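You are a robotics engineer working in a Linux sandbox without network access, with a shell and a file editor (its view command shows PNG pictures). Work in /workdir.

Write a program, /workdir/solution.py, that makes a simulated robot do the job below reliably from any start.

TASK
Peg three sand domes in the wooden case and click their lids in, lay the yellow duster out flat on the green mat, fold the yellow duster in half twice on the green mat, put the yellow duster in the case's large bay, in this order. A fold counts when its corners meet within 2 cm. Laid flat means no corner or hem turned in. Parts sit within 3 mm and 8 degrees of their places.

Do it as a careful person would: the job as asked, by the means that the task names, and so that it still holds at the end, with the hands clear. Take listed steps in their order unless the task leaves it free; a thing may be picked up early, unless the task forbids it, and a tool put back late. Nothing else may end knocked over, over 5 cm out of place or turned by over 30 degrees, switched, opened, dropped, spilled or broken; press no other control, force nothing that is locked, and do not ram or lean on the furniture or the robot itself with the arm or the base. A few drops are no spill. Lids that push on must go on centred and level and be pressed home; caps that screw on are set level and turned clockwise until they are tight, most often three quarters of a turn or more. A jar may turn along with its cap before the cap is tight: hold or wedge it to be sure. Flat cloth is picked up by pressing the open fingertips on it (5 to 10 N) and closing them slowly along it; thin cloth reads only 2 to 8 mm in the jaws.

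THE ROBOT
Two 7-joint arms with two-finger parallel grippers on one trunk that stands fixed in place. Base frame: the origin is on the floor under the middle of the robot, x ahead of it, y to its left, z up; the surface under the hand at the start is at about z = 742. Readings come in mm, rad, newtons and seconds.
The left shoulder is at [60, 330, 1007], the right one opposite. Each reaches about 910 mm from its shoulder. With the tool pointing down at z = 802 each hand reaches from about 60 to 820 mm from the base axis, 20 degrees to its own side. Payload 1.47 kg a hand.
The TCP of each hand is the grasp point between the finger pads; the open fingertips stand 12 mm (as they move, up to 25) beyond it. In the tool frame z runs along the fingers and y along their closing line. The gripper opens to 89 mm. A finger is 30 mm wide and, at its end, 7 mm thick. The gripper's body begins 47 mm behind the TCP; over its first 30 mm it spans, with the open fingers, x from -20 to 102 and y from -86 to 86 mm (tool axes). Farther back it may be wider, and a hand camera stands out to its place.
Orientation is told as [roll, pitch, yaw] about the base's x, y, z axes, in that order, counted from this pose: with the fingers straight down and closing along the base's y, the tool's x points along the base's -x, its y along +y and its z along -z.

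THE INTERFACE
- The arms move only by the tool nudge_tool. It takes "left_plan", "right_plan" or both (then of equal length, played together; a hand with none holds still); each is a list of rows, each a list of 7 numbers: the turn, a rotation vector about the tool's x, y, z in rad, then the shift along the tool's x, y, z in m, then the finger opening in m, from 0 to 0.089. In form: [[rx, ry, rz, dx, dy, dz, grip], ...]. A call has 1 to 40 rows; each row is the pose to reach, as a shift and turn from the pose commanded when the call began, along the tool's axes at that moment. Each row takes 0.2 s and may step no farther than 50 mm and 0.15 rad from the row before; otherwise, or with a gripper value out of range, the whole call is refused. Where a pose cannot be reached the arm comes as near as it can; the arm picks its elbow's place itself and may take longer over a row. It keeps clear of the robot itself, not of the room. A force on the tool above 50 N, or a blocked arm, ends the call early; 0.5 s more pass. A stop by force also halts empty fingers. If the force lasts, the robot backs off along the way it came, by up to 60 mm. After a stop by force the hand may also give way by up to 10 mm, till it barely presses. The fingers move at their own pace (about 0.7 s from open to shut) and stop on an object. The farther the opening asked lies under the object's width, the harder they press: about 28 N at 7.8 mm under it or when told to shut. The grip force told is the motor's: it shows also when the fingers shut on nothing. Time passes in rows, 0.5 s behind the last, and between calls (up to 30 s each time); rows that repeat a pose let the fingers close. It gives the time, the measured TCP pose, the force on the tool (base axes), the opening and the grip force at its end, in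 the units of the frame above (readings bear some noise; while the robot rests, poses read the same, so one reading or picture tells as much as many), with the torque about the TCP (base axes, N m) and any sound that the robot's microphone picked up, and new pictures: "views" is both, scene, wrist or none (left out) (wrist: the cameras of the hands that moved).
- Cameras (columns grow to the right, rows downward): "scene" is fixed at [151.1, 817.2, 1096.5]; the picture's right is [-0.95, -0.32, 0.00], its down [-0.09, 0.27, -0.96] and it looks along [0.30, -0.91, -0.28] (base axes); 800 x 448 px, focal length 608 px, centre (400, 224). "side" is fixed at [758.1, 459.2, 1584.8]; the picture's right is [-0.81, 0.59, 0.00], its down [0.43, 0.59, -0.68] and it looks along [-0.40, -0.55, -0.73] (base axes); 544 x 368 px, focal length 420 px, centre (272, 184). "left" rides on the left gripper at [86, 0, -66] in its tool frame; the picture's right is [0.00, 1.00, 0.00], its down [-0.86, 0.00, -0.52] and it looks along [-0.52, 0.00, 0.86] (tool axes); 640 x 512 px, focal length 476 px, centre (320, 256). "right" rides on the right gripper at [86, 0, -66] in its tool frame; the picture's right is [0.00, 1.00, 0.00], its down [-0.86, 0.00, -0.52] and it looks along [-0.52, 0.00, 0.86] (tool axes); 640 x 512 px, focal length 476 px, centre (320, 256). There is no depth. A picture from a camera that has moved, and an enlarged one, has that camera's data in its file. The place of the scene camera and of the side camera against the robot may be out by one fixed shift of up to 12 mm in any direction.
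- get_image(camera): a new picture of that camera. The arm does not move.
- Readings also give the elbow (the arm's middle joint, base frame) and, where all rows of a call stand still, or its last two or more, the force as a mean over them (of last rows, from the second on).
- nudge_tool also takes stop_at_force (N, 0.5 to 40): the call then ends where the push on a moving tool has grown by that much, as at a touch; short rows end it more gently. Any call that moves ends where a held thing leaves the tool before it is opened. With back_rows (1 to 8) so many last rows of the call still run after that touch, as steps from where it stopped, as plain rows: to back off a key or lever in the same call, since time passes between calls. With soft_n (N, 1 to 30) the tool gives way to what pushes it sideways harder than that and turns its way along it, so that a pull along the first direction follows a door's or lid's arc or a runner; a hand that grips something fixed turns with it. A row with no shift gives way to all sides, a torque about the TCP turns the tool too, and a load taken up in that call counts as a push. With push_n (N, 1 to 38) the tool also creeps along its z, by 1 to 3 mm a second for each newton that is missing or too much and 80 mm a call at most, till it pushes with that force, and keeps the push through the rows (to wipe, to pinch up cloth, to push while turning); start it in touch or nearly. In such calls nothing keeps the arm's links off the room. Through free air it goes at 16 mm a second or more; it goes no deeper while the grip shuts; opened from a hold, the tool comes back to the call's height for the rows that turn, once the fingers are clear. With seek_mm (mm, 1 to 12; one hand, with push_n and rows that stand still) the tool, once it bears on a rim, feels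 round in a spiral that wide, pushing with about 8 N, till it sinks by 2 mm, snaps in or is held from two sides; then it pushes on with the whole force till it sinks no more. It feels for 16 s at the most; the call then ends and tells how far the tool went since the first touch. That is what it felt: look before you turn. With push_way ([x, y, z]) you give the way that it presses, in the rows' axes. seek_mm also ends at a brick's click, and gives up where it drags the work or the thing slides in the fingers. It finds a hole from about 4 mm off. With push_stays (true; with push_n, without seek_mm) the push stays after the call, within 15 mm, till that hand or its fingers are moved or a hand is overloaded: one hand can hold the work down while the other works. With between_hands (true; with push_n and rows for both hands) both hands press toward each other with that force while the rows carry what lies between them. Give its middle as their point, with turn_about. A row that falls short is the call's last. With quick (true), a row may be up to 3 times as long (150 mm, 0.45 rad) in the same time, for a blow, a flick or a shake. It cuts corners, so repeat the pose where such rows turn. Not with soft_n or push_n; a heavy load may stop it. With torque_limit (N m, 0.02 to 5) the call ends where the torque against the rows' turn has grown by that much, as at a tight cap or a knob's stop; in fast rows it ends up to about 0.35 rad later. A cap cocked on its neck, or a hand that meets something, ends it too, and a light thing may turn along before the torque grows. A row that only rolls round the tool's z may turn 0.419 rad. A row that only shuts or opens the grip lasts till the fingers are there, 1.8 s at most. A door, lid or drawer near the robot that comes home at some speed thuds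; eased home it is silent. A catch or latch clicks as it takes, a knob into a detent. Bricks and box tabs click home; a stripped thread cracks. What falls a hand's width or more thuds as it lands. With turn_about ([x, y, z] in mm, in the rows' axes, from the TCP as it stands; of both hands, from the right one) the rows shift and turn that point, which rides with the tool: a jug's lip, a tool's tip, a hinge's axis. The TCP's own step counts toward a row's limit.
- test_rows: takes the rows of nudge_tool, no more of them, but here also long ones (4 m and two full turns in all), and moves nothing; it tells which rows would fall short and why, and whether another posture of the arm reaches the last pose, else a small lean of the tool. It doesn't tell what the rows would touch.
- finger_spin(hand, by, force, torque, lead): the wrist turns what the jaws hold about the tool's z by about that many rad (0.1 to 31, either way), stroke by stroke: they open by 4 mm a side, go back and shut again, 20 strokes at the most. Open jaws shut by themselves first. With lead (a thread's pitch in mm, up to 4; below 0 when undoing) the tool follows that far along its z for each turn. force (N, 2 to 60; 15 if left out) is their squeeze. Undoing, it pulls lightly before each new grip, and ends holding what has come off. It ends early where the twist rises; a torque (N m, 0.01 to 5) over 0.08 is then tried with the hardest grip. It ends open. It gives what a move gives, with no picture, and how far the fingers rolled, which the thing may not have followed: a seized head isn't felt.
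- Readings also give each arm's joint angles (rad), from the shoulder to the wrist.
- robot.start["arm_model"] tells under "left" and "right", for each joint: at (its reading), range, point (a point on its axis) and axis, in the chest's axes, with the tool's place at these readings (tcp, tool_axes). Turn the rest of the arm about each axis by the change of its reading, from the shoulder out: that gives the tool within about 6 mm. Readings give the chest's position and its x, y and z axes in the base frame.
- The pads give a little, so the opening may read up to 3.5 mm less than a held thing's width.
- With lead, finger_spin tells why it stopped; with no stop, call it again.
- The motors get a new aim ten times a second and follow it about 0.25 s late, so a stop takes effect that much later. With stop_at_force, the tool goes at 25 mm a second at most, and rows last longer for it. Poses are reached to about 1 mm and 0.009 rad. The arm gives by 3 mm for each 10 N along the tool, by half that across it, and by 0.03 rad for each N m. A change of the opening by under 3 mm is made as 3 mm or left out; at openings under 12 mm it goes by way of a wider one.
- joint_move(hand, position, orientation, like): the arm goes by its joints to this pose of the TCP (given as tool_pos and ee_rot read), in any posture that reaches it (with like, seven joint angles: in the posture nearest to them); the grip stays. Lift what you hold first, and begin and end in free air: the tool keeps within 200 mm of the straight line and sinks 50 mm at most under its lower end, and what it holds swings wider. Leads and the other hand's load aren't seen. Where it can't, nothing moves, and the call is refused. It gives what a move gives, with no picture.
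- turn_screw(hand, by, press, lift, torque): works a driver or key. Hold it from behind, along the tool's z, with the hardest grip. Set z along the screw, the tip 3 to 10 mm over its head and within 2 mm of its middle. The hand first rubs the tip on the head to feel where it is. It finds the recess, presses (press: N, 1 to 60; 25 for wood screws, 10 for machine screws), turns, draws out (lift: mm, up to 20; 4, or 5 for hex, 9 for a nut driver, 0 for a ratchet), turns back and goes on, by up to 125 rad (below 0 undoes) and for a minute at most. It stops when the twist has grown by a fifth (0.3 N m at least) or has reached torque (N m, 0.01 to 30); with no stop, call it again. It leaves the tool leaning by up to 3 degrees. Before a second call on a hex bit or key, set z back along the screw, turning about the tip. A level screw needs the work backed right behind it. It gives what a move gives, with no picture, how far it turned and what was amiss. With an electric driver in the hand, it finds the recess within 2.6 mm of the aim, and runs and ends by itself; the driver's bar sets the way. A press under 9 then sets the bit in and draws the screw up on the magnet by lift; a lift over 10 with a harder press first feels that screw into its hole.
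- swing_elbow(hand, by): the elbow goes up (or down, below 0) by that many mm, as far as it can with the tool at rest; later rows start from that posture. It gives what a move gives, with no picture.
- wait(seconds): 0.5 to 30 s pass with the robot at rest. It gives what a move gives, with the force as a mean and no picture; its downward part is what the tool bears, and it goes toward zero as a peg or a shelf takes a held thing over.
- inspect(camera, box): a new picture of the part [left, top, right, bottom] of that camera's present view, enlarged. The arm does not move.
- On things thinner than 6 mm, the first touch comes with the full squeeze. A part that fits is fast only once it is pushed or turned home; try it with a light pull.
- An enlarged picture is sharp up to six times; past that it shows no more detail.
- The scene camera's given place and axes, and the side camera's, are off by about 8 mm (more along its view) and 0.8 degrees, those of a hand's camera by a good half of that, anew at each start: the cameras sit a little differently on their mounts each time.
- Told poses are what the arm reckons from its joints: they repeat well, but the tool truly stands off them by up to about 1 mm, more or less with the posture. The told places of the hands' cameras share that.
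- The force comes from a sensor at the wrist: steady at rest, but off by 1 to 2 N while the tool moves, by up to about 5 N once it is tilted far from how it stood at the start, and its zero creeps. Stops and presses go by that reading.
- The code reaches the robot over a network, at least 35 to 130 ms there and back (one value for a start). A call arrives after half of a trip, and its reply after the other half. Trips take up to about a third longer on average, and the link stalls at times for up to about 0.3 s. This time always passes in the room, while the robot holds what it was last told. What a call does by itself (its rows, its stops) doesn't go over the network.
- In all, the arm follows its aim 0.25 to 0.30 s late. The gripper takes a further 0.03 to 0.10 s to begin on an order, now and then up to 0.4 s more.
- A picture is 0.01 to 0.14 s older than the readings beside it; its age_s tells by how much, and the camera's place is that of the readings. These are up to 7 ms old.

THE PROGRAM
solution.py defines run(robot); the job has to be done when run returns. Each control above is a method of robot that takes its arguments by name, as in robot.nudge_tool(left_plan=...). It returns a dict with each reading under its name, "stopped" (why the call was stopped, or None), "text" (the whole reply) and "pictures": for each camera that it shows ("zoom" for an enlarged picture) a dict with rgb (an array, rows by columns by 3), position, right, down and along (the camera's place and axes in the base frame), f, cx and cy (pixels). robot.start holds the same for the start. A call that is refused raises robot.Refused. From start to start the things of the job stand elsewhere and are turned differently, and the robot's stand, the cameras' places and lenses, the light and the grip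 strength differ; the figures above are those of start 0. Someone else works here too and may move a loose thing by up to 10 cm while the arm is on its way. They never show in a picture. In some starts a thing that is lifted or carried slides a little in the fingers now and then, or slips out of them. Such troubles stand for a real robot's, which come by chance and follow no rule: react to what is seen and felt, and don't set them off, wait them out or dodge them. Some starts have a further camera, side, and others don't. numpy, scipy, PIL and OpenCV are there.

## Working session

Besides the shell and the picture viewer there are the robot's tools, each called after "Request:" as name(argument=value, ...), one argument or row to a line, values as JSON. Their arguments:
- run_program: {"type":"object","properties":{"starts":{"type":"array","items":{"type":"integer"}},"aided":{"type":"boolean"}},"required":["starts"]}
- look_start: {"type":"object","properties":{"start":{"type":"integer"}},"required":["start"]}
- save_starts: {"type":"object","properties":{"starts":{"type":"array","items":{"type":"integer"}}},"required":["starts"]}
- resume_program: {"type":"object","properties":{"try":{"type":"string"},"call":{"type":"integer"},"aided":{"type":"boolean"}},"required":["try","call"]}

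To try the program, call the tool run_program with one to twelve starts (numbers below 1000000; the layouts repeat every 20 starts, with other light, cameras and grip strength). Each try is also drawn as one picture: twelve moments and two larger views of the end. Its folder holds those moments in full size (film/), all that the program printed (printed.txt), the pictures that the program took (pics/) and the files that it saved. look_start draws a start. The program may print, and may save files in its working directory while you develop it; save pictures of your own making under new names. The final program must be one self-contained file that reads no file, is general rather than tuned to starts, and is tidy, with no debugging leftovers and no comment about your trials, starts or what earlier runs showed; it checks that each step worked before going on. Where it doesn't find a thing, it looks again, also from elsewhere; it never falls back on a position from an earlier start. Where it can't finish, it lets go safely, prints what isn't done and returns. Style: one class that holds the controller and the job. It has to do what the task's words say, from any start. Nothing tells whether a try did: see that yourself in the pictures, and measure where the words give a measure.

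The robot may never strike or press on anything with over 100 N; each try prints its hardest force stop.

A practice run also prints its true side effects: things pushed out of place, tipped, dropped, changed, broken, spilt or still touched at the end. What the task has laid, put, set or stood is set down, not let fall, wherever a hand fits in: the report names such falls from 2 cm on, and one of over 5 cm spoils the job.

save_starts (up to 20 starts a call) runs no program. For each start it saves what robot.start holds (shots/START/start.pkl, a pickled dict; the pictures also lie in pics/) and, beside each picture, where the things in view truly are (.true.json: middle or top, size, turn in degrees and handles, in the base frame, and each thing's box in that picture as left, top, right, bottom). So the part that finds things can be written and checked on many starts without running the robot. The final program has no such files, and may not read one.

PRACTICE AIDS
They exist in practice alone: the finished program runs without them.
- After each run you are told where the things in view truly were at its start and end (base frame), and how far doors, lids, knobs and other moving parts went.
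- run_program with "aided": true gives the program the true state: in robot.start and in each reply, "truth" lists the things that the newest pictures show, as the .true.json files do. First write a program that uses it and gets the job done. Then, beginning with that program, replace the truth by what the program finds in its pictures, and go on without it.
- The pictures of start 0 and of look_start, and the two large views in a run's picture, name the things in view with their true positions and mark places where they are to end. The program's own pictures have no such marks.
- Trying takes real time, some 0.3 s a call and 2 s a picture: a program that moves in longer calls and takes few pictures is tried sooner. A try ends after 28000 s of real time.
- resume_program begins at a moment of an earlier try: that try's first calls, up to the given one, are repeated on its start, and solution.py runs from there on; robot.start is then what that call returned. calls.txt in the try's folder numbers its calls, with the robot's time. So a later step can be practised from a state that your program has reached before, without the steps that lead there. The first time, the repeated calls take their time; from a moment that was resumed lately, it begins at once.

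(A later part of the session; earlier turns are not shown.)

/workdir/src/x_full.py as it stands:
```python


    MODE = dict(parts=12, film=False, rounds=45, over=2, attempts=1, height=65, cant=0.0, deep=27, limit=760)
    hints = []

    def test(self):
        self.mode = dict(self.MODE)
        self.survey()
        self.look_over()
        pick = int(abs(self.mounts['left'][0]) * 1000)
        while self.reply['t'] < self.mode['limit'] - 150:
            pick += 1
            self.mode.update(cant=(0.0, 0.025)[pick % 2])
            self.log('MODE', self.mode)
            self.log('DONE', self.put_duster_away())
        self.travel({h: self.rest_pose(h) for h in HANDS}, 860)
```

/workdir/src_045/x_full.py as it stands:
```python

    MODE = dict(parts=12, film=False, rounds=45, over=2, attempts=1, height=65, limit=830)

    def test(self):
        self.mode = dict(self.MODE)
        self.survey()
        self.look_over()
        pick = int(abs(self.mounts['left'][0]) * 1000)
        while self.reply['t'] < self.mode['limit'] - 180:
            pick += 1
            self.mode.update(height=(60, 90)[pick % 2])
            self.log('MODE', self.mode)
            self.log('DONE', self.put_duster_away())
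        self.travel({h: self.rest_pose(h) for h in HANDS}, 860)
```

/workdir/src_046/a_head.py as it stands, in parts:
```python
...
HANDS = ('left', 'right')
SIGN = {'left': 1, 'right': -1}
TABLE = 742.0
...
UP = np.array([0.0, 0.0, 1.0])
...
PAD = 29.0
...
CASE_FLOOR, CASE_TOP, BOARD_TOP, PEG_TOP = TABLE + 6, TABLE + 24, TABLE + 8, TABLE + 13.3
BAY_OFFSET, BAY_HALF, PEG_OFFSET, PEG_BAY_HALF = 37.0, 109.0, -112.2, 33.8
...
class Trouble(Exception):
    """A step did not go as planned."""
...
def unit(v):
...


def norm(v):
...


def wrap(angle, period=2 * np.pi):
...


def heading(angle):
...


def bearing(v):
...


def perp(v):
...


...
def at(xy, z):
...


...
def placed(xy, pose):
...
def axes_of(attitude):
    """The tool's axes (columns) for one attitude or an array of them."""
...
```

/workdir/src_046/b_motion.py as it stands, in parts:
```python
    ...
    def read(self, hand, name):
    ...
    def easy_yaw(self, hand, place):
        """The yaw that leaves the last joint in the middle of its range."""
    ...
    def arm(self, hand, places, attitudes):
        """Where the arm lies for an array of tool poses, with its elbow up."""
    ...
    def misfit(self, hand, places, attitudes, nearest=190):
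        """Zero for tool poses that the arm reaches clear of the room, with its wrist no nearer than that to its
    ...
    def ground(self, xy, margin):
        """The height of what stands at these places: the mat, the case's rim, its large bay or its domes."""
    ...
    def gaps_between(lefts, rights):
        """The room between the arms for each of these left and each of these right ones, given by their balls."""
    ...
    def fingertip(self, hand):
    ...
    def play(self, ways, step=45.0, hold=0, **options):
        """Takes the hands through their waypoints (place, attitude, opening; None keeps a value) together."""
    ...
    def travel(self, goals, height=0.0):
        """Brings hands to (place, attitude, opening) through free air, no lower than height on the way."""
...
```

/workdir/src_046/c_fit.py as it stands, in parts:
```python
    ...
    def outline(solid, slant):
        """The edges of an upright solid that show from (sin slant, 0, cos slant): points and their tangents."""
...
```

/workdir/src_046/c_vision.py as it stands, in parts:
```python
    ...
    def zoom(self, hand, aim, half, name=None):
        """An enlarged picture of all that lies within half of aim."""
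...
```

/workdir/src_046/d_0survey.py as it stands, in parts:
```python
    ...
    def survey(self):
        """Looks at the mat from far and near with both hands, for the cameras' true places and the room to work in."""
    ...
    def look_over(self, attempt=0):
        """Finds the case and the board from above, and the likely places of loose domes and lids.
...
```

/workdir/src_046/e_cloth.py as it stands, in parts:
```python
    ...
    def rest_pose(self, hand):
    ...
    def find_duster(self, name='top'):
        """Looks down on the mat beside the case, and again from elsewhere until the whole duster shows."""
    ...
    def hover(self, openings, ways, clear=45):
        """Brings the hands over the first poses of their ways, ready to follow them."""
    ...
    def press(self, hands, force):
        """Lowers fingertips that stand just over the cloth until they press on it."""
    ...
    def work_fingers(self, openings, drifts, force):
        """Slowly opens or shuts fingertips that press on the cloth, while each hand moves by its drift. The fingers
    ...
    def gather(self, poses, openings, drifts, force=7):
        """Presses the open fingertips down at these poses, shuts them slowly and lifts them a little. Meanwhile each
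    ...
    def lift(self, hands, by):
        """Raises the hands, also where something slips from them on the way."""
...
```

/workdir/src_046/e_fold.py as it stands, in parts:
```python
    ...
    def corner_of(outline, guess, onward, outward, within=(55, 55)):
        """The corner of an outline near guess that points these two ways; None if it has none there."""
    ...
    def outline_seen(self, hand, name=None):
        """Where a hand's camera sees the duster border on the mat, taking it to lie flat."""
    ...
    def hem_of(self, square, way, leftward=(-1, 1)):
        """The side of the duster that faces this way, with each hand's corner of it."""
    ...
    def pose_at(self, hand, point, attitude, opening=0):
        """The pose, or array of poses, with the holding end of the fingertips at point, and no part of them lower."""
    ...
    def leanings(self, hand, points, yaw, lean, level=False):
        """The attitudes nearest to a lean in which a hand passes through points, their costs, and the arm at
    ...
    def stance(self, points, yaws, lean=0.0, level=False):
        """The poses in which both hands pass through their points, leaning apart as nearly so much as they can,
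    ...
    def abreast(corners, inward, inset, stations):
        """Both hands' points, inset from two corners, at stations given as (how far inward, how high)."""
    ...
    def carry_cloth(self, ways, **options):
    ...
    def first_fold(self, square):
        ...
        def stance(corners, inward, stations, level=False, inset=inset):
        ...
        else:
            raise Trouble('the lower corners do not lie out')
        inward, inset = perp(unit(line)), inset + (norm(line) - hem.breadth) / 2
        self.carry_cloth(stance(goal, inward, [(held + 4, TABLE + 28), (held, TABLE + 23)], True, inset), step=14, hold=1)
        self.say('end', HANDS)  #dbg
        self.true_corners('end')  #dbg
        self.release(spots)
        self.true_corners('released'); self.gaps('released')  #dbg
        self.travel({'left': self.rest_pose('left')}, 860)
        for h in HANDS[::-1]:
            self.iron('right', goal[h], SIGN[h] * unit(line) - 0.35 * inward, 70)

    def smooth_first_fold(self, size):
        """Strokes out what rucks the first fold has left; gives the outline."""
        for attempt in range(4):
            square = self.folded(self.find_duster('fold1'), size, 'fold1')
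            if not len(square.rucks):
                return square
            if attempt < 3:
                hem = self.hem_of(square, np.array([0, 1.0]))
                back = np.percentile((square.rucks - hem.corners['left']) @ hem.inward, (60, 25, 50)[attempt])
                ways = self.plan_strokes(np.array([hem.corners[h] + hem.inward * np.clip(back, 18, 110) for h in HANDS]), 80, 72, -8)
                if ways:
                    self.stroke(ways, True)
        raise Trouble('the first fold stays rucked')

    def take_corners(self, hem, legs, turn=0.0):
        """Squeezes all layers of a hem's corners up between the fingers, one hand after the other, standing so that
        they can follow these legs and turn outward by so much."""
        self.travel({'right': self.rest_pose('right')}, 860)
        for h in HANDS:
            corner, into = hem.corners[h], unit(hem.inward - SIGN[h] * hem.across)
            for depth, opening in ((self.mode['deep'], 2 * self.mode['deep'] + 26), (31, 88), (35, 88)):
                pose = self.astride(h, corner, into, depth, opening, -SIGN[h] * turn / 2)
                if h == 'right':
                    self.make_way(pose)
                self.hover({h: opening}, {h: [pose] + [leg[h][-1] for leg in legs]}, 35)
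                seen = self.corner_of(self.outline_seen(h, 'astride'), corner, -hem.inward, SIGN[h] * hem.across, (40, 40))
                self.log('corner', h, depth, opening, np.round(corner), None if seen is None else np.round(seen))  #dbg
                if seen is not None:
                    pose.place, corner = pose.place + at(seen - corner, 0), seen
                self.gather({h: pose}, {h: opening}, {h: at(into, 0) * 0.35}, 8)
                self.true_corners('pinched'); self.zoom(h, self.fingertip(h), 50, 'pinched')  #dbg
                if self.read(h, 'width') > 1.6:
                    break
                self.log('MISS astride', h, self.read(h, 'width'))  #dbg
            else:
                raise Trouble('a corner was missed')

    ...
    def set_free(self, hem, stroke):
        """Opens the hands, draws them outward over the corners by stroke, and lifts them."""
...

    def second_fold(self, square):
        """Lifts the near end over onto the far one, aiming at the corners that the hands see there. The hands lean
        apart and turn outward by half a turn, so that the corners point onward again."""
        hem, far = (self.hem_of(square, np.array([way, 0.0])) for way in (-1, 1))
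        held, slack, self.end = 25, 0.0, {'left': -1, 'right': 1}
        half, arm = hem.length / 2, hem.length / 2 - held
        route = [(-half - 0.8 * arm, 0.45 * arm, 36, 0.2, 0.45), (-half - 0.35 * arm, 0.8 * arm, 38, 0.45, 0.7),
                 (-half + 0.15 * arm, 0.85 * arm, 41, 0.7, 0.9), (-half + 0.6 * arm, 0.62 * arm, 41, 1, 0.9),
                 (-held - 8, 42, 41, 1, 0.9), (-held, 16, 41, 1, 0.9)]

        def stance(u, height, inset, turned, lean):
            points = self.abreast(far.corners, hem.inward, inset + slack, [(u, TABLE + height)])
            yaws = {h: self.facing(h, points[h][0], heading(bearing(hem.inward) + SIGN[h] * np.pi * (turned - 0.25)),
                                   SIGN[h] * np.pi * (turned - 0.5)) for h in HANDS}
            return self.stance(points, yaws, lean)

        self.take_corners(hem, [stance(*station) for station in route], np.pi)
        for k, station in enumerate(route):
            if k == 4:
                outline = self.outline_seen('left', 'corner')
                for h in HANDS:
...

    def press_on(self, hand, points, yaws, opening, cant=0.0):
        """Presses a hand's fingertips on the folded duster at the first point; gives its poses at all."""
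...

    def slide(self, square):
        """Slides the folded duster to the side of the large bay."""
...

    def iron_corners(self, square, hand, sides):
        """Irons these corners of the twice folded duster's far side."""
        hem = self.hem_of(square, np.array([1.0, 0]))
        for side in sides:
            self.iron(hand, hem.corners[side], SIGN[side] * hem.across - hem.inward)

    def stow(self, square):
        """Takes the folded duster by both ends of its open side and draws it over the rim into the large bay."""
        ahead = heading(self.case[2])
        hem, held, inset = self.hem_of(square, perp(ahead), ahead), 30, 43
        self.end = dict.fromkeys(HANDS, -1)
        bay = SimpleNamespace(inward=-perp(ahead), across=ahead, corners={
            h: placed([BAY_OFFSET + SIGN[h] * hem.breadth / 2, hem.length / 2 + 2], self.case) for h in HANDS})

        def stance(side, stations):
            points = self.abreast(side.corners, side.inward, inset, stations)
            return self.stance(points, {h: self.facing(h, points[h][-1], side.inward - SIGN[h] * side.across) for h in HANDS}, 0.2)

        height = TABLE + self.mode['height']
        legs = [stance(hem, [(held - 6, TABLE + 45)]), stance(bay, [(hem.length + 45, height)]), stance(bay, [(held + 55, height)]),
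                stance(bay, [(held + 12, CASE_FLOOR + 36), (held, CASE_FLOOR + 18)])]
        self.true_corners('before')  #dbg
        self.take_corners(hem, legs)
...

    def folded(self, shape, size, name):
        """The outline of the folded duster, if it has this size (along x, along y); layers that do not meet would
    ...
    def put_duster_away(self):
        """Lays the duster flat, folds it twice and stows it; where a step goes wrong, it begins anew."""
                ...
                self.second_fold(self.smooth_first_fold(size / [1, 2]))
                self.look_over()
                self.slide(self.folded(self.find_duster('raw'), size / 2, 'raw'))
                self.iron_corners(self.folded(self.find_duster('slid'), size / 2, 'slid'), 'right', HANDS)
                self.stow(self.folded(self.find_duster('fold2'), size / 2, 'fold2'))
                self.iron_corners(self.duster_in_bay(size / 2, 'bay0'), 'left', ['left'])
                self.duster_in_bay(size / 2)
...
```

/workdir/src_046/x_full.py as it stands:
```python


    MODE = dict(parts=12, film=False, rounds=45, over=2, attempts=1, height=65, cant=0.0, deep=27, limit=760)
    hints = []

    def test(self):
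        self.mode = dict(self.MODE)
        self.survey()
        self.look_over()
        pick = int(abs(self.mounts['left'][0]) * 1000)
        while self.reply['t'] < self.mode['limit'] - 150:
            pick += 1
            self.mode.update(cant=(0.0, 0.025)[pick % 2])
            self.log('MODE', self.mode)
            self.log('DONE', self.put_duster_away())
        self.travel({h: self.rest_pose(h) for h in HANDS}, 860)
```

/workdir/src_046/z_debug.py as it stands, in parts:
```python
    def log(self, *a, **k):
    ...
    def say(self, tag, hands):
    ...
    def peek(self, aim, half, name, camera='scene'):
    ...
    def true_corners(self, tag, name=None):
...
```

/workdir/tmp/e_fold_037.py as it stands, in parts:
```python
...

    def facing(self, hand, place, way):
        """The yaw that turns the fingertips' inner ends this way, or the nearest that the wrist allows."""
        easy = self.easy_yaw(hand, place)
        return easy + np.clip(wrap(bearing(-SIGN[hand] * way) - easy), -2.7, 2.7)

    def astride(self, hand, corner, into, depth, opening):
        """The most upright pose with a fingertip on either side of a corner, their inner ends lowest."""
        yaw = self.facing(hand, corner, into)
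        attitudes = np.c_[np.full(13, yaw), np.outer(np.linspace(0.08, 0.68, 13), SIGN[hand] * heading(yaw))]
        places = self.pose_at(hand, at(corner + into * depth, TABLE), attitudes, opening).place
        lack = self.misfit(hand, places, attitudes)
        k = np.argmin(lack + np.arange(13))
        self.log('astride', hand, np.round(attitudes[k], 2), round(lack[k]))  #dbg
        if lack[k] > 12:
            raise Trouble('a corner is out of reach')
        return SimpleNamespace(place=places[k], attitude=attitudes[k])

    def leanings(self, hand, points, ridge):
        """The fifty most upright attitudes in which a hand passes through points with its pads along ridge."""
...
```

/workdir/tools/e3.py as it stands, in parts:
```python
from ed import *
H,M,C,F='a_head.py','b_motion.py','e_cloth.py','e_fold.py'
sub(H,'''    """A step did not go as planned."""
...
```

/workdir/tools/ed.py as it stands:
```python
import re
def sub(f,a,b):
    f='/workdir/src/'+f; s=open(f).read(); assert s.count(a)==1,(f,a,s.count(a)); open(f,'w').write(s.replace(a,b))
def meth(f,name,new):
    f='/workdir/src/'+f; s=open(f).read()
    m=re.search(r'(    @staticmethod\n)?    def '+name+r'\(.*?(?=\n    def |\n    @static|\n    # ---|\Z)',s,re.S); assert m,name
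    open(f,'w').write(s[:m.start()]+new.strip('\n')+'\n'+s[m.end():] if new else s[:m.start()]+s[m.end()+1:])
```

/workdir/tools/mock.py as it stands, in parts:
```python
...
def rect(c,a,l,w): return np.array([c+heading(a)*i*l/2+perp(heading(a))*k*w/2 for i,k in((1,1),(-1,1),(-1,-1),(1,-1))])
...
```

```bash
cd /workdir; cat > tools/e47.py <<'EOF'
from ed import *
f='e_fold.py'
meth(f,'astride','''
    def astride(self, hand, corner, into, depth, opening):
        """The most upright pose with a fingertip on either side of a corner, their inner ends lowest."""
        yaw = self.facing(hand, corner, into)
        attitudes = np.c_[np.full(13, yaw), np.outer(np.linspace(0.08, 0.68, 13), -heading(yaw))]
        places = self.pose_at(hand, at(corner + into * depth, TABLE), attitudes, opening).place
        lack = self.misfit(hand, places, attitudes)
        k = np.argmin(lack + np.arange(13))
        self.log('astride', hand, np.round(attitudes[k], 2), round(lack[k]))  #dbg
        if lack[k] > 12:
            raise Trouble('a corner is out of reach')
        return SimpleNamespace(place=places[k], attitude=attitudes[k])
''')
meth(f,'facing','''
    def facing(self, hand, place, way):
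        """The yaw that turns the camera's back this way, or the nearest that the wrist allows."""
        easy = self.easy_yaw(hand, place)
        return easy + np.clip(wrap(bearing(way) - easy + SIGN[hand] * self.mode.get('bias', 0.4)) - SIGN[hand] * self.mode.get('bias', 0.4), -2.75, 2.75)
''')
sub(f,'''        self.travel({'left': self.rest_pose('left')}, 860)
        for h in HANDS[::-1]:
            self.iron('right', goal[h], SIGN[h] * unit(line) - 0.35 * inward, 70)
''','')
meth(f,'smooth_first_fold','''
    def smooth_first_fold(self, size):
        """Irons a corner near which the first fold has left a ruck; gives the outline."""
        for attempt in range(3):
            square = self.folded(self.find_duster('fold1'), size, 'fold1')
            if not len(square.rucks):
                return square
            hem = self.hem_of(square, np.array([0, 1.0]))
            side = min(HANDS, key=lambda h: np.median(norm(square.rucks - hem.corners[h])))
            self.log('RUCKS', side, np.round(np.percentile(square.rucks - hem.corners[side], (10, 50, 90), 0)).tolist())  #dbg
            if attempt < 2:
                away = hem.corners[side] - np.median(square.rucks, 0)
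                self.iron('right', hem.corners[side], unit(away) + 0.5 * (SIGN[side] * hem.across - hem.inward), 0.025, 76)
        return square
''')
meth(f,'take_corners','''
    def take_corners(self, hem, legs, hands):
        """Squeezes all layers of a hem's corners up between the fingers, one hand after the other, standing so that
        they can follow these legs."""
        self.travel({hands[1]: self.rest_pose(hands[1])}, 860)
        for h in hands:
            corner, into = hem.corners[h], unit(hem.inward - SIGN[h] * hem.across)
            for depth, opening in ((27, 80), (31, 88), (35, 88)):
                pose = self.astride(h, corner, into, depth, opening)
                if h == hands[1]:
                    self.make_way(*hands, pose)
                self.hover({h: opening}, {h: [pose] + [leg[h][-1] for leg in legs]}, 35)
                seen = self.corner_of(self.outline_seen(h, 'astride'), corner, -hem.inward, SIGN[h] * hem.across, (40, 40))
                self.log('corner', h, depth, opening, np.round(corner), None if seen is None else np.round(seen))  #dbg
                if seen is not None:
                    pose.place, corner = pose.place + at(seen - corner, 0), seen
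                self.gather({h: pose}, {h: opening}, {h: at(into, 0) * 0.35}, 8)
                self.true_corners('pinched'); self.zoom(h, self.fingertip(h), 50, 'pinched')  #dbg
                if self.read(h, 'width') > 1.6:
                    break
                self.log('MISS astride', h, self.read(h, 'width'))  #dbg
            else:
                raise Trouble('a corner was missed')
''')
meth(f,'make_way','''
    def make_way(self, hand, other, pose):
        """Gives the hem some slack, and leans the hand that holds it away until the other has room at this pose."""
        away = unit((self.fingertip(hand) - pose.place)[:2])
        point = self.fingertip(hand) + axes_of(self.attitude[hand])[:, 0] * self.end[hand] * PAD / 2 - at(away * 10, 8)
        attitudes, costs, (arms,) = self.leanings(hand, point[None], self.attitude[hand][0], -away * 0.3)
        gaps = self.gaps_between(arms, self.arm(other, pose.place[None], pose.attitude[None]).balls)[:, 0]
        k = np.argmin(costs + np.maximum(30 - gaps, 0) / 30)
        self.log('way', np.round(attitudes[k], 2), round(gaps[k]))  #dbg
        self.carry_cloth({hand: [self.pose_at(hand, point, attitudes[k])]})
''')
meth(f,'second_fold','''
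    def corner_stance(self, hem, stations, inset=42):
        """The poses of hands that hold a hem by its corners, at stations over where that hem is to lie."""
        points = self.abreast(hem.corners, hem.inward, inset, stations)
        return self.stance(points, {h: self.facing(h, points[h][-1], hem.inward - SIGN[h] * hem.across) for h in HANDS}, 0.2)

    def second_fold(self, square):
        """Hangs the duster by both layers of its near end, lays its lower half out beside the large bay and brings
        that end back over it, aiming at the corners that the hands see there."""
        hem, held, self.end = self.hem_of(square, np.array([-1.0, 0])), 28, dict.fromkeys(HANDS, -1)
        half, side = hem.length / 2, self.left_y - 20
        farthest = self.shoulder['left'][0] + np.sqrt(max(675 ** 2 - (self.shoulder['left'][1] - side) ** 2, 0))
        origin = np.array([max(min(self.case[0] + BAY_OFFSET - half / 2, farthest - half), self.near_x + 35), side])
        lower = SimpleNamespace(inward=np.array([1.0, 0]), across=np.array([0, 1.0]),
                                corners={'left': origin, 'right': origin - [0, hem.breadth]})
        top, first = TABLE + hem.length - self.mode['hang'], (hem.corners['left'] - origin) @ lower.inward + held
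        legs = [self.corner_stance(hem, [(held + 15, TABLE + 90)])] + [self.corner_stance(lower, stations) for stations in (
            [(first / 2, top - 110), (-55, top)], [(-55, top - 10), (25, top - 32), (75, top - 54)],
            [(125, top - 95), (half + 10, TABLE + half - 45), (half - 45, TABLE + 0.6 * half)], [(held + 42, TABLE + 62)])]
        self.true_corners('before')  #dbg
        self.take_corners(hem, legs, HANDS)
        for leg, hold in zip(legs, (0, 3, 0, 0, 1)):
            self.carry_cloth(leg, step=24, hold=hold)
            self.say('leg', HANDS); self.true_corners('leg'); self.peek((self.fingertip('right') + self.fingertip('left')) / 2 * [1, 1, 0.5] + [0, 0, TABLE / 2], 170, 'leg')  #dbg
        for back in (24, 6, None):
            seen = {h: self.corner_of(self.outline_seen(h, 'corner'), lower.corners[h], -lower.inward, SIGN[h] * lower.across, (60, 45))
                    for h in HANDS}
            self.log('lower', np.round(origin), round(hem.breadth), {h: None if c is None else np.round(c - lower.corners[h]).tolist() for h, c in seen.items()}); self.true_corners('look')  #dbg
            if all(corner is not None for corner in seen.values()) or back is None:
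                break
            self.carry_cloth(self.corner_stance(lower, [(held + back, TABLE + 55)]), step=14, hold=1)
        if seen['left'] is None:
            raise Trouble('the lower corners do not lie out')
        if seen['right'] is not None:
            lower.across = unit(seen['left'] - seen['right'])
            lower.inward = -perp(lower.across)
        lower.corners = {'left': seen['left'], 'right': seen['left'] - lower.across * hem.breadth}
        self.carry_cloth(self.corner_stance(lower, [(held + 6, TABLE + 34), (held, TABLE + 16)]), step=12, hold=1)
        self.set_free(lower, 8)
''')
meth(f,'slide','')
meth(f,'iron','''
    def iron(self, hand, corner, out, cant, length=62):
        """Flattens a corner that has been pinched: of two fingertips on the duster, the inner one holds it down while
        the outer one, higher by the cant, strokes out to the corner."""
        out, easy, floor = unit(out), self.easy_yaw(hand, corner), min(self.ground(corner - unit(out) * 60, 0), CASE_FLOOR)
        point, yaw, self.end = at(corner - out * (length + 14), floor), easy + wrap(bearing(perp(out)) - easy, np.pi), {hand: 0}
        pose = self.pose_at(hand, point, self.leanings(hand, point[None], yaw, 0.0, True)[0][0] + np.r_[0, out * cant], 12)
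        self.hover({hand: 12}, {hand: [pose]}, 50)
        self.play({hand: [(pose.place + UP * 12, pose.attitude, None)]}, step=20)
        self.press([hand], 4)
        self.say('press', [hand])  #dbg
        self.work_fingers({hand: 12 + length}, {hand: at(out, 0) * length / 2}, 4)
        self.say('ironed', [hand])  #dbg
        self.lift([hand], 45)
        self.true_corners('ironed'); self.gaps('ironed'); self.zoom(hand, at(corner, TABLE), 55, 'ironed')  #dbg
''')
meth(f,'press_on','')
meth(f,'iron_corners','''
    def iron_corners(self, square, hand, sides):
        """Irons these corners of the twice folded duster's near side."""
        hem = self.hem_of(square, np.array([-1.0, 0]))
        for side in sides:
            self.iron(hand, hem.corners[side], SIGN[side] * hem.across - hem.inward, self.mode['cant'])
''')
meth(f,'stow','''
    def stow(self, square):
        """Takes the folded duster by both ends of its open side and draws it over the rim into the large bay."""
        ahead = heading(self.case[2])
        hem, held, self.end = self.hem_of(square, perp(ahead), ahead), 30, dict.fromkeys(HANDS, -1)
        bay = SimpleNamespace(inward=-perp(ahead), across=ahead, corners={
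            h: placed([BAY_OFFSET + SIGN[h] * hem.breadth / 2, hem.length / 2 + 2], self.case) for h in HANDS})
        legs = [self.corner_stance(hem, [(held - 6, TABLE + 45)])] + [self.corner_stance(bay, stations) for stations in (
            [(hem.length + 45, TABLE + 65)], [(held + 55, TABLE + 65)], [(held + 12, CASE_FLOOR + 36), (held, CASE_FLOOR + 18)])]
        self.true_corners('before')  #dbg
        self.take_corners(hem, legs, HANDS[::-1])
        for leg in legs:
            self.carry_cloth(leg, step=14)
            self.say('leg', HANDS); self.true_corners('leg'); self.gaps('leg')  #dbg
        self.set_free(bay, 8)
''')
sub(f,'''                self.look_over()
                self.slide(self.folded(self.find_duster('raw'), size / 2, 'raw'))
                self.iron_corners(self.folded(self.find_duster('slid'), size / 2, 'slid'), 'right', HANDS)
                self.stow(self.folded(self.find_duster('fold2'), size / 2, 'fold2'))
''','''                self.iron_corners(self.folded(self.find_duster('raw'), size / 2, 'raw'), 'right', HANDS[::-1])
                self.look_over()
                self.stow(self.folded(self.find_duster('fold2'), size / 2, 'fold2'))
''')
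EOF
cd tools; python3 e47.py; cd ..; grep -n "def look_over" -A22 src/d_*.py; cat tools/mock.py | head -80
```

```text
src/d_0survey.py:160:    def look_over(self, attempt=0):
src/d_0survey.py-161-        """Finds the case and the board from above, and the likely places of loose domes and lids.
src/d_0survey.py-162-        Later attempts look from elsewhere."""
src/d_0survey.py-163-        aside = np.array([0, 90]) + (attempt > 0) * 90 * heading(2.4 * attempt)
src/d_0survey.py-164-        for _ in range(3):
src/d_0survey.py-165-            pose = self.view_pose('left', at(self.case[:2] + aside, TABLE), 540, -1.5 * np.pi)
src/d_0survey.py-166-            self.travel({'left': (*pose, 89), 'right': self.rest_pose('right')}, 860)
src/d_0survey.py-167-            self.tidy_arm('left')
src/d_0survey.py-168-            pic = self.picture('left', 'over')
src/d_0survey.py-169-            case, score = self.find_case(pic)
src/d_0survey.py-170-            if score > 0.6:
src/d_0survey.py-171-                break
src/d_0survey.py-172-            aside = np.array([0, 0]) if aside.any() else self.random.uniform(-150, 150, 2)
src/d_0survey.py-173-            self.case = case if score > 0.35 else self.case
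src/d_0survey.py-174-        else:
src/d_0survey.py-175-            raise Trouble('the case is not to be seen')
src/d_0survey.py-176-        self.case = case
src/d_0survey.py-177-        board, score = self.find_board(pic)
src/d_0survey.py-178-        self.board = board if score > 0.45 else None
src/d_0survey.py-179-        self.free = self.free_places(pic, 50)
src/d_0survey.py-180-        red, blue, light = self.tints(pic)
src/d_0survey.py-181-        pale = (np.clip(blue / 0.35 + 0.85, 0, 1) * (light > 0.1) * (abs(red - 0.48) < 0.23)).astype(np.float32)
src/d_0survey.py-182-        domes = self.spots_of(pic, light + np.maximum(red - 0.4, 0) < -1.15, TABLE + 24, 14, 33, 0.2)
import os,sys,pickle,copy,time; sys.path[:0]=['/workdir','/workdir/tools']
from solution import *; from kin import Kin
class Mock:
    class Refused(Exception): pass
    def __init__(s,k):
        s.start=pickle.load(open(f'/workdir/shots/{k}/start.pkl','rb')); s.start['truth']=json.load(open(f'/workdir/shots/{k}/pics/000_scene.true.json'))['things']
        s.r=copy.copy(s.start); s.job=None; s.worst=0; s.gap=1e9
        s.P={h:np.array(s.r[h+'_tool_pos']) for h in HANDS}; s.R={h:Rotation.from_euler('xyz',s.r[h+'_ee_rot']).as_matrix()@DOWN for h in HANDS}
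        s.K={h:Kin(s.start,h) for h in HANDS}; s.q={h:np.array(s.r[h+'_joint angles']) for h in HANDS}; s.marg=1e9
    def out(s):
        s.r=copy.copy(s.r)
        for h in HANDS:
            s.r[h+'_tool_pos']=s.P[h].round(1).tolist(); s.r[h+'_ee_rot']=Rotation.from_matrix(s.R[h]@DOWN).as_euler('xyz').tolist()
            s.r[h+'_joint angles']=s.q[h]; s.r[h+'_elbow']=s.K[h].fk(s.q[h])[2][3]
        s.r['text']=''; return s.r
    def nudge_tool(s,left_plan=None,right_plan=None,**kw):
        tr={}
        for h,pl in zip(HANDS,(left_plan,right_plan)):
            if pl is None: continue
            pl=np.array(pl); assert 1<=len(pl)<=40
            k=3 if kw.get('quick') else 1
            assert norm(np.diff(np.r_[[[0,0,0]],pl[:,3:6]],axis=0)).max()<=0.05*k
            Rs=Rotation.from_rotvec(np.r_[[[0,0,0]],pl[:,:3]]); assert (Rs[:-1].inv()*Rs[1:]).magnitude().max()<=0.15*k
            assert 0<=pl[:,6].min() and pl[:,6].max()<=0.089
            Ps=s.P[h]+pl[:,3:6]@s.R[h].T*1000; Ms=s.R[h]@Rs[1:].as_matrix()
            y=s.job.attitude[h][0]; os=[]
            for M in Ms: os.append(attitude_of(M,y)); y=os[-1][0]
            m=s.job.misfit(h,Ps,np.array(os))
            if m.max()>12:
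                i=m.argmax(); a=s.job.arm(h,Ps[i:i+1],np.array(os[i:i+1])); print('   MISFIT',h,round(m.max()),Ps[i].round(),os[i].round(2),'span',a.span.round(),'bend',a.bend.round(2),'roll',a.roll.round(2),'wall',s.job.wall_shortfall(h,a).round(),kw)
            w=(1e9,); lim=(1e9,); trace=[s.q[h].round(2).tolist()]
            for P,M,o in zip(Ps,Ms,os):
                s.q[h]=s.K[h].ik(s.q[h],P,M,n=3); J=s.K[h].fk(s.q[h])[2]
                trace.append((P.round().tolist(),o.round(2).tolist(),s.q[h].round(2).tolist()))
                w=min(w,(J[3,1]-s.job.wall,P.round().tolist(),o.round(1).tolist(),s.q[h].round(2).tolist()))
                lim=min(lim,(min((s.q[h]-s.K[h].rng[:,0]).min(),(s.K[h].rng[:,1]-s.q[h]).min()),P.round().tolist(),s.q[h].round(2).tolist()))
            if h=='right':
                s.marg=min(s.marg,w[0])
                if w[0]<146: print('   WALL',round(w[0]),*w[1:])
            if lim[0]<0.03:
                print("   LIMIT",h,*lim[1:])
                if __import__("os").environ.get("TRACE"): print(*trace,sep="\n"); sys.exit()
            tr[h]=[SimpleNamespace(place=p,attitude=o) for p,o in zip(Ps,os)]
            s.P[h],s.R[h]=Ps[-1],Ms[-1]; g=pl[-1,6]*1000
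            s.r[h+'_width']=max(g,4); s.r[h+'_finger_force']=20 if g<1.6 else 0
        n=len(next(iter(tr.values())))
        for h in HANDS: tr.setdefault(h,[SimpleNamespace(place=s.P[h],attitude=s.job.attitude[h])]*n)
        g=[s.job.arms_gap(a,b) for a,b in zip(tr['left'],tr['right'])]
        if min(g)<-5: i=int(np.argmin(g)); print('   GAP',round(min(g)),tr['left'][i].place.round(),tr['right'][i].place.round(),kw)
        s.r['t']+=0.2*n+0.5
        return s.out()
    def joint_move(s,hand,position,orientation,like):
        s.P[hand]=np.array(position); s.R[hand]=Rotation.from_euler('xyz',orientation).as_matrix()@DOWN; s.q[hand]=s.K[hand].near(np.array(like),s.P[hand],s.R[hand]); return s.out()
    def get_image(s,camera):
        if camera=='scene': return s.start
        R=s.R[camera]; p=dict(position=s.P[camera]+R@CAMERA,right=R[:,1],down=R@[-.856,0,-.517],along=R@[-.517,0,.856],f=476,cx=320,cy=256)
        im=np.full((512,640,3),(70,110,90),np.uint8); poly=s.polys.pop(0) if len(s.polys)>1 else s.polys[0]
        cv2.fillPoly(im,[(project(p,np.c_[poly,np.full(len(poly),744)])*8).astype(np.int32)],(200,160,45),cv2.LINE_AA,3); p['rgb']=im
        return {'pictures':{camera:p}}
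def rect(c,a,l,w): return np.array([c+heading(a)*i*l/2+perp(heading(a))*k*w/2 for i,k in((1,1),(-1,1),(-1,-1),(1,-1))])
if __name__=='__main__':
  import os; os.chdir('/workdir/tmp')
  for k in map(int,sys.argv[1:]):
    m=Mock(k); j=Job(m); m.job=j; j.say=lambda *a:None; j.keep=lambda *a:None; j.cloth_truth=lambda:None
    c=j.thing('wooden case')['centre']; j.mock=1; x0=max(c[0]-166,330+0.5*max(0,c[1]-70)); yl=c[1]-170; d=np.array(j.thing('yellow duster')['centre'][:2]); o=np.array([x0,yl])
    dr=-perp(heading(2.45))
    m.polys=[d+np.array([[-130,0],[-30,-60],[90,-50],[130,10],[0,60]]), o+np.array([[80,-70],[40,-180],[290,-390],[150,-100]]),
      o+np.array([[5,10],[5,-400],[100,-380],[270,-170]]), o+np.array([[280,-20],[250,0],[10,0],[10,-325],[250,-325],[320,-250]]),
      *[o+np.array([[310,0],[15,0],[0,-15],[0,-325],[310,-325]])+[x,0] for x in (0,75,0)], o+np.array([[280,-20],[250,0],[10,0],[10,-325],[250,-325],[320,-250]]), rect(o+[160,-165],0,316,334),
      rect(o+[130,-130],2.8,320,160), rect(o+[60,-75]+heading(-.25)*75,-.25,160,160)]
    print('=====',k,c); j.case=np.r_[c[:2],0.]; j.mat=j.case[:2]-[191,660]; j.wall=j.mat[1]-30; j.near_x=x0; j.left_y=yl; j.zoom=lambda *a:None; j.gaps=lambda *a:None; j.picture0=j.picture; j.picture=lambda h,*a:None if a and a[0]=='hang' else j.picture0(h,*a); j.mode=dict(force=8,force2=8,tuck=5,ridge=os.environ.get('R','across'),opening=40,least2=1.8,open2=40,parts=12, film=False, rounds=11, b1=4, b2=3, inset=24, stow=40, out=4, cant=0.08, anchored=True); j.posture('left',*j.rest_pose('left')[:2]); j.posture('right',*j.rest_pose('right')[:2]); t=time.time(); j.cloth_test(); print('cpu',time.time()-t,'margin',m.marg)
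```

```bash
cd /workdir; cat > tools/e47b.py <<'EOF'
from ed import *
f='e_fold.py'
meth(f,'facing','''
    def facing(self, hand, place, way):
        """The yaw that turns the hand's back, away from its camera, this way; or the nearest that the wrist allows."""
        easy = self.easy_yaw(hand, place)
        return easy + np.clip(wrap(bearing(way) - easy + 0.7) - 0.7, -2.75, 2.75)
''')
open('/workdir/src/x_full.py','w').write('''

    MODE = dict(parts=12, film=False, rounds=45, over=2, attempts=1, cant=0.05, hang=25, limit=640)
    hints = []

    def test(self):
        self.mode = dict(self.MODE)
        self.survey()
        self.look_over()
        pick = int(abs(self.mounts['left'][0]) * 1000)
        while self.reply['t'] < self.mode['limit'] - 150:
            pick += 1
            self.mode.update(cant=(0.05, 0.09)[pick % 2])
            self.log('MODE', self.mode)
            self.log('DONE', self.put_duster_away())
        self.travel({h: self.rest_pose(h) for h in HANDS}, 860)
''')
s=open('/workdir/tools/mockfold.py').read()
import re
s=re.sub(r"    m.polys=\[.*\n","""    xx=max(min(c[0]-43,60+np.sqrt(675**2-(330-yl+20)**2)-160),x0+35)
    m.polys=[rect(o+[fx+156,-187],0,312,330),rect(o+[dx+156,-dy-83],0,312,165),*[rect(np.array([xx+80,yl-20-82]),0,160,165)]*2,*[rect(j.case[:2]+[37,0],0,160,165)]*2]
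""",s)
open('/workdir/tools/mockfold.py','w').write(s)
EOF
cd tools; python3 e47b.py; cd ..; tools/build.sh x_full.py; SHOW="astrid way TROUBL stance" python3 tools/mockfold.py 0 6 15 2>&1 | cut -c1-200
```

```text
===== 0 [390.0, 50.0, 754.0]
stance cost 0.02 gap 21 [[-1.57, 0.0, -0.1], [-1.57, -0.0, 0.1]]
stance cost 0.06 gap 19 [[-1.57, 0.1, -0.2], [-1.57, 0.0, 0.1]]
stance cost 0.12 gap 21 [[-1.57, 0.05, -0.25], [-1.57, -0.1, 0.2]]
stance cost 0.19 gap 21 [[-1.57, 0.05, -0.35], [-1.57, -0.05, 0.25]]
stance cost 0.07 gap 19 [[-1.57, 0.15, -0.15], [-1.57, -0.1, 0.1]]
stance cost 0.09 gap 23 [[-1.57, 0.0, -0.25], [-1.57, -0.0, 0.15]]
stance cost 0.01 gap 36 [[-6.91, 0.05, -0.15], [-5.5, 0.0, 0.2]]
stance cost 0.03 gap 37 [[-7.01, 0.15, -0.15], [-5.5, 0.0, 0.2]]
stance cost 0.00 gap 35 [[-6.82, 0.05, -0.15], [-5.5, 0.0, 0.2]]
stance cost 0.02 gap 30 [[-6.78, 0.1, -0.1], [-5.5, 0.0, 0.2]]
stance cost 0.02 gap 39 [[-6.83, 0.1, -0.2], [-5.5, 0.0, 0.2]]
astride left [-6.94 -0.06  0.05] 0
astride right [-5.5  -0.06 -0.06] 0
way [-6.94  0.1  -0.2 ] 43
stance cost 0.01 gap 40 [[-6.89, 0.1, -0.2], [-5.5, 0.0, 0.2]]
stance cost 0.00 gap 21 [[-2.36, -0.2, 0.0], [-0.79, 0.2, 0.0]]
stance cost 0.00 gap 28 [[-2.36, -0.2, 0.0], [-0.79, 0.25, 0.0]]
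stance cost 0.01 gap 26 [[-2.36, -0.2, 0.0], [-0.79, 0.25, 0.1]]
stance cost 0.01 gap 21 [[-2.36, -0.2, 0.0], [-0.79, 0.25, 0.1]]
astride right [-0.79 -0.06  0.06] 0
astride left [-2.36  0.06  0.06] 0
way [-0.79  0.05  0.35] 25
True cpu 5.126034259796143 margin 250.30088356933544
===== 6 [440.0, 0.0, 754.0]
stance cost 0.03 gap 21 [[-1.57, -0.0, -0.15], [-1.57, 0.0, 0.1]]
stance cost 0.09 gap 21 [[-1.57, 0.05, -0.25], [-1.57, -0.1, 0.1]]
stance cost 0.16 gap 18 [[-1.57, 0.05, -0.35], [-1.57, -0.05, 0.15]]
stance cost 0.30 gap 20 [[-1.57, 0.2, -0.5], [-1.57, 0.05, 0.05]]
stance cost 0.10 gap 22 [[-1.57, 0.1, -0.2], [-1.57, -0.1, 0.2]]
stance cost 0.11 gap 23 [[-1.57, 0.0, -0.3], [-1.57, 0.0, 0.15]]
stance cost 0.01 gap 36 [[-6.95, 0.05, -0.15], [-5.5, 0.0, 0.2]]
stance cost 0.03 gap 38 [[-7.04, 0.15, -0.15], [-5.5, 0.0, 0.2]]
stance cost 0.00 gap 35 [[-6.87, 0.05, -0.15], [-5.5, 0.0, 0.2]]
stance cost 0.02 gap 31 [[-6.82, 0.1, -0.1], [-5.5, 0.0, 0.2]]
stance cost 0.00 gap 35 [[-6.87, 0.05, -0.15], [-5.5, 0.0, 0.2]]
astride left [-6.97 -0.06  0.05] 0
astride right [-5.5  -0.06 -0.06] 0
way [-6.97  0.1  -0.2 ] 33
stance cost 0.00 gap 36 [[-6.93, 0.05, -0.15], [-5.5, 0.0, 0.2]]
stance cost 0.02 gap 21 [[-2.36, -0.1, -0.1], [-0.79, 0.25, 0.0]]
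stance cost 0.00 gap 24 [[-2.36, -0.2, 0.0], [-0.79, 0.25, 0.0]]
stance cost 0.01 gap 26 [[-2.36, -0.2, 0.0], [-0.79, 0.25, 0.1]]
stance cost 0.01 gap 20 [[-2.36, -0.2, 0.0], [-0.79, 0.25, 0.1]]
astride right [-0.79 -0.06  0.06] 0
astride left [-2.36  0.06  0.06] 0
way [-0.79  0.05  0.35] 27
True cpu 4.814968824386597 margin 320.42894399629006
===== 15 [540.0, 200.0, 754.0]
stance cost 0.01 gap 20 [[-1.57, 0.0, -0.05], [-1.57, -0.0, 0.05]]
stance cost 0.18 gap 20 [[-1.57, 0.05, -0.15], [-1.57, 0.3, 0.25]]
stance cost 0.17 gap 21 [[-1.57, 0.1, -0.1], [-1.57, 0.25, 0.3]]
stance cost 0.09 gap 18 [[-1.57, 0.05, -0.25], [-1.57, -0.05, 0.15]]
stance cost 0.04 gap 20 [[-1.57, 0.1, -0.1], [-1.57, -0.1, 0.1]]
stance cost 0.04 gap 18 [[-1.57, 0.0, -0.15], [-1.57, 0.0, 0.1]]
stance cost 0.02 gap 27 [[-6.68, 0.1, -0.1], [-5.5, 0.0, 0.2]]
stance cost 0.04 gap 21 [[-6.65, 0.1, -0.1], [-5.38, -0.1, 0.1]]
stance cost 0.04 gap 22 [[-6.51, 0.0, -0.1], [-5.49, -0.15, 0.15]]
stance cost 0.03 gap 20 [[-6.47, 0.05, -0.05], [-5.5, 0.0, 0.2]]
stance cost 0.02 gap 25 [[-6.51, 0.1, -0.1], [-5.49, 0.0, 0.2]]
astride left [-6.68 -0.07  0.03] 0
astride right [-5.5  -0.06 -0.06] 0
way [-6.68  0.15 -0.15] 36
stance cost 0.02 gap 26 [[-6.55, 0.1, -0.1], [-5.46, 0.0, 0.2]]
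stance cost 0.02 gap 22 [[-2.35, -0.2, -0.1], [-0.78, 0.2, 0.1]]
stance cost 0.04 gap 19 [[-2.36, -0.2, -0.1], [-0.79, 0.35, 0.1]]
stance cost 0.08 gap 21 [[-2.36, -0.25, -0.1], [-0.79, 0.35, 0.2]]
stance cost 0.09 gap 19 [[-2.36, -0.25, -0.1], [-0.79, 0.3, 0.25]]
astride right [-0.78 -0.06  0.06] 0
astride left [-2.35  0.06  0.06] 0
way [-0.78  0.    0.5 ] 29
   WALL 99 [521.0, -19.0, 793.0] [-0.8, 0.0, 0.5] [-0.46, 0.76, 0.97, 2.11, -0.33, 0.39, -1.77]
   WALL 127 [521.0, -15.0, 798.0] [-0.8, 0.1, 0.4] [-0.35, 0.66, 0.89, 2.11, -0.36, 0.4, -1.67]
True cpu 5.538574457168579 margin 98.5564736469845
```

```bash
cd /workdir; cat > tools/e47c.py <<'EOF'
from ed import *
f='e_fold.py'
meth(f,'take_corners','''
    def take_corners(self, hem, legs, hands):
        """Squeezes all layers of a hem's corners up between the fingers, one hand after the other, standing so that
        they can follow these legs."""
        into, second = {h: unit(hem.inward - SIGN[h] * hem.across) for h in hands}, hands[1]
        self.travel({second: self.rest_pose(second)}, 860)
        for h in hands:
            corner = hem.corners[h]
            for depth, opening in ((27, 80), (31, 88), (35, 88)):
                way = [self.astride(h, corner, into[h], depth, opening)]
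                if h != second:
                    way.append(self.making_way(h, corner + into[h] * (depth + 14) - SIGN[h] * hem.across * 10, way[0].attitude[0],
                                               self.astride(second, hem.corners[second], into[second], 27, 80)))
                self.hover({h: opening}, {h: way + [leg[h][-1] for leg in legs]}, 35)
                seen = self.corner_of(self.outline_seen(h, 'astride'), corner, -hem.inward, SIGN[h] * hem.across, (40, 40))
                self.log('corner', h, depth, opening, np.round(corner), None if seen is None else np.round(seen))  #dbg
                if seen is not None:
                    for pose in way:
                        pose.place = pose.place + at(seen - corner, 0)
                    corner = seen
                self.gather({h: way[0]}, {h: opening}, {h: at(into[h], 0) * 0.35}, 8)
                self.true_corners('pinched'); self.zoom(h, self.fingertip(h), 50, 'pinched')  #dbg
                if self.read(h, 'width') > 1.6:
                    break
                self.log('MISS astride', h, self.read(h, 'width'))  #dbg
            else:
                raise Trouble('a corner was missed')
            if h != second:
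                self.carry_cloth({h: way[1:]})
''')
meth(f,'make_way','''
    def making_way(self, hand, xy, yaw, pose):
        """How a hand that holds the duster just over xy leans away, to leave the other hand room at pose."""
        point, other = at(xy, TABLE + 20), HANDS[hand == 'left']
        attitudes, costs, (arms,) = self.leanings(hand, point[None], yaw, unit(pose.place[:2] - xy) * 0.3)
        gaps = self.gaps_between(arms, self.arm(other, pose.place[None], pose.attitude[None]).balls)[:, 0]
        k = np.argmin(costs + np.maximum(24 - gaps, 0) / 30)
        self.log('way', np.round(attitudes[k], 2), round(gaps[k]))  #dbg
        return self.pose_at(hand, point, attitudes[k])
''')
EOF
cd tools; python3 e47c.py; cd ..; tools/build.sh x_full.py; SHOW="way TROUBL elbow" python3 tools/mockfold.py 0 1 2 3 4 5 6 7 8 9 10 11 12 13 14 15 16 17 18 19 2>&1 | cut -c1-170
```

```text
===== 0 [390.0, 50.0, 754.0]
way [-6.94  0.05 -0.15] 34
way [-0.79  0.05  0.35] 26
elbow left 4 [ 8. 37.]
elbow left 2 [15. 36.]
elbow left 2 [11. 35.]
True cpu 5.176706790924072 margin 250.30088356933544
===== 1 [390.0, 50.0, 754.0]
way [-6.94  0.05 -0.15] 34
way [-0.79  0.05  0.35] 26
elbow left 4 [ 9. 37.]
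elbow left 2 [15. 36.]
elbow left 2 [12. 35.]
True cpu 5.148510217666626 margin 250.51264976415325
===== 2 [390.0, 150.0, 754.0]
way [-6.78  0.15 -0.15] 37
way [-0.79  0.6  -0.3 ] 27
elbow left 4 [ 6. 39.]
True cpu 4.807299613952637 margin 152.3818218884553
===== 3 [390.0, 150.0, 754.0]
way [-6.78  0.15 -0.15] 37
way [-0.79  0.6  -0.3 ] 28
elbow left 4 [ 6. 39.]
True cpu 5.29811954498291 margin 152.31872715769202
===== 4 [390.0, 50.0, 754.0]
way [-6.94  0.05 -0.15] 34
way [-0.79  0.05  0.35] 26
elbow left 4 [ 9. 37.]
elbow left 2 [15. 36.]
elbow left 2 [12. 35.]
True cpu 5.787830114364624 margin 250.49590563611002
===== 5 [490.0, 150.0, 754.0]
way [-6.78  0.15 -0.15] 37
way [-0.78  0.05  0.45] 32
elbow right 4 [-6. 40.]
elbow left 4 [14. 40.]
True cpu 5.000256299972534 margin 150.49337170971125
===== 6 [440.0, 0.0, 754.0]
way [-6.97  0.05 -0.15] 25
way [-0.79  0.1   0.3 ] 25
elbow left 3 [13. 38.]
True cpu 5.1588134765625 margin 320.42894399629006
===== 7 [440.0, 100.0, 754.0]
way [-6.87  0.15 -0.25] 48
elbow left 2 [15. 35.]
way [-0.78  0.    0.4 ] 26
elbow left 2 [15. 38.]
True cpu 4.882433176040649 margin 205.3832039757474
===== 8 [490.0, 150.0, 754.0]
way [-6.78  0.15 -0.15] 37
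way [-0.78  0.05  0.45] 32
elbow right 3 [-2. 36.]
elbow left 4 [14. 40.]
True cpu 5.867468357086182 margin 152.20944575352496
===== 9 [390.0, 150.0, 754.0]
way [-6.78  0.15 -0.15] 37
way [-0.79  0.6  -0.3 ] 28
elbow left 4 [ 6. 39.]
True cpu 5.780712127685547 margin 152.33745775863167
===== 10 [490.0, 150.0, 754.0]
way [-6.78  0.15 -0.15] 37
way [-0.78  0.05  0.45] 32
elbow right 3 [-0. 37.]
elbow left 4 [14. 40.]
True cpu 4.561506986618042 margin 152.1777199296759
===== 11 [540.0, 200.0, 754.0]
elbow right 3 [ 1. 44.]
way [-6.68  0.15 -0.15] 35
elbow left 3 [11. 40.]
elbow right -4 [ 9. 30.]
way [-0.78  0.05  0.45] 24
elbow right 6 [-51.  42.]
True cpu 5.05032205581665 margin 164.47493568043114
===== 12 [390.0, 150.0, 754.0]
way [-6.78  0.15 -0.15] 37
way [-0.79  0.6  -0.3 ] 28
elbow left 4 [ 6. 39.]
True cpu 5.137461185455322 margin 152.35067105339
===== 13 [490.0, 50.0, 754.0]
way [-6.94  0.05 -0.15] 34
way [-0.79  0.05  0.35] 25
True cpu 4.766180515289307 margin 250.53192834785625
===== 14 [440.0, 200.0, 754.0]
elbow right 3 [ 1. 44.]
way [-6.68  0.15 -0.15] 35
elbow left 2 [16. 35.]
elbow right -4 [ 6. 29.]
way [-0.78  0.6  -0.2 ] 24
elbow right 2 [ 2. 41.]
True cpu 4.905519962310791 margin 165.47624191191625
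===== 15 [540.0, 200.0, 754.0]
elbow right 3 [ 1. 44.]
way [-6.68  0.15 -0.15] 35
elbow right -3 [11. 28.]
way [-0.78  0.05  0.45] 24
elbow right 4 [-30.  35.]
elbow left 3 [15. 35.]
True cpu 4.233107566833496 margin 168.90138979165903
===== 16 [490.0, 150.0, 754.0]
way [-6.78  0.15 -0.15] 37
way [-0.78  0.05  0.45] 32
elbow right 3 [-2. 36.]
elbow left 4 [14. 40.]
True cpu 4.005945920944214 margin 152.32107484239998
===== 17 [490.0, 50.0, 754.0]
way [-6.94  0.05 -0.15] 34
way [-0.79  0.05  0.35] 25
True cpu 4.738418340682983 margin 250.42893535541498
===== 18 [540.0, 200.0, 754.0]
elbow right 3 [ 1. 44.]
way [-6.68  0.15 -0.15] 35
elbow left 3 [11. 40.]
elbow right -4 [ 9. 30.]
way [-0.78  0.05  0.45] 24
elbow right 6 [-51.  42.]
True cpu 4.978045225143433 margin 164.24885399133314
===== 19 [390.0, 50.0, 754.0]
way [-6.94  0.05 -0.15] 34
way [-0.79  0.05  0.35] 26
elbow left 4 [ 9. 37.]
elbow left 2 [15. 36.]
elbow left 2 [12. 35.]
True cpu 4.964200735092163 margin 250.70736556275563
```

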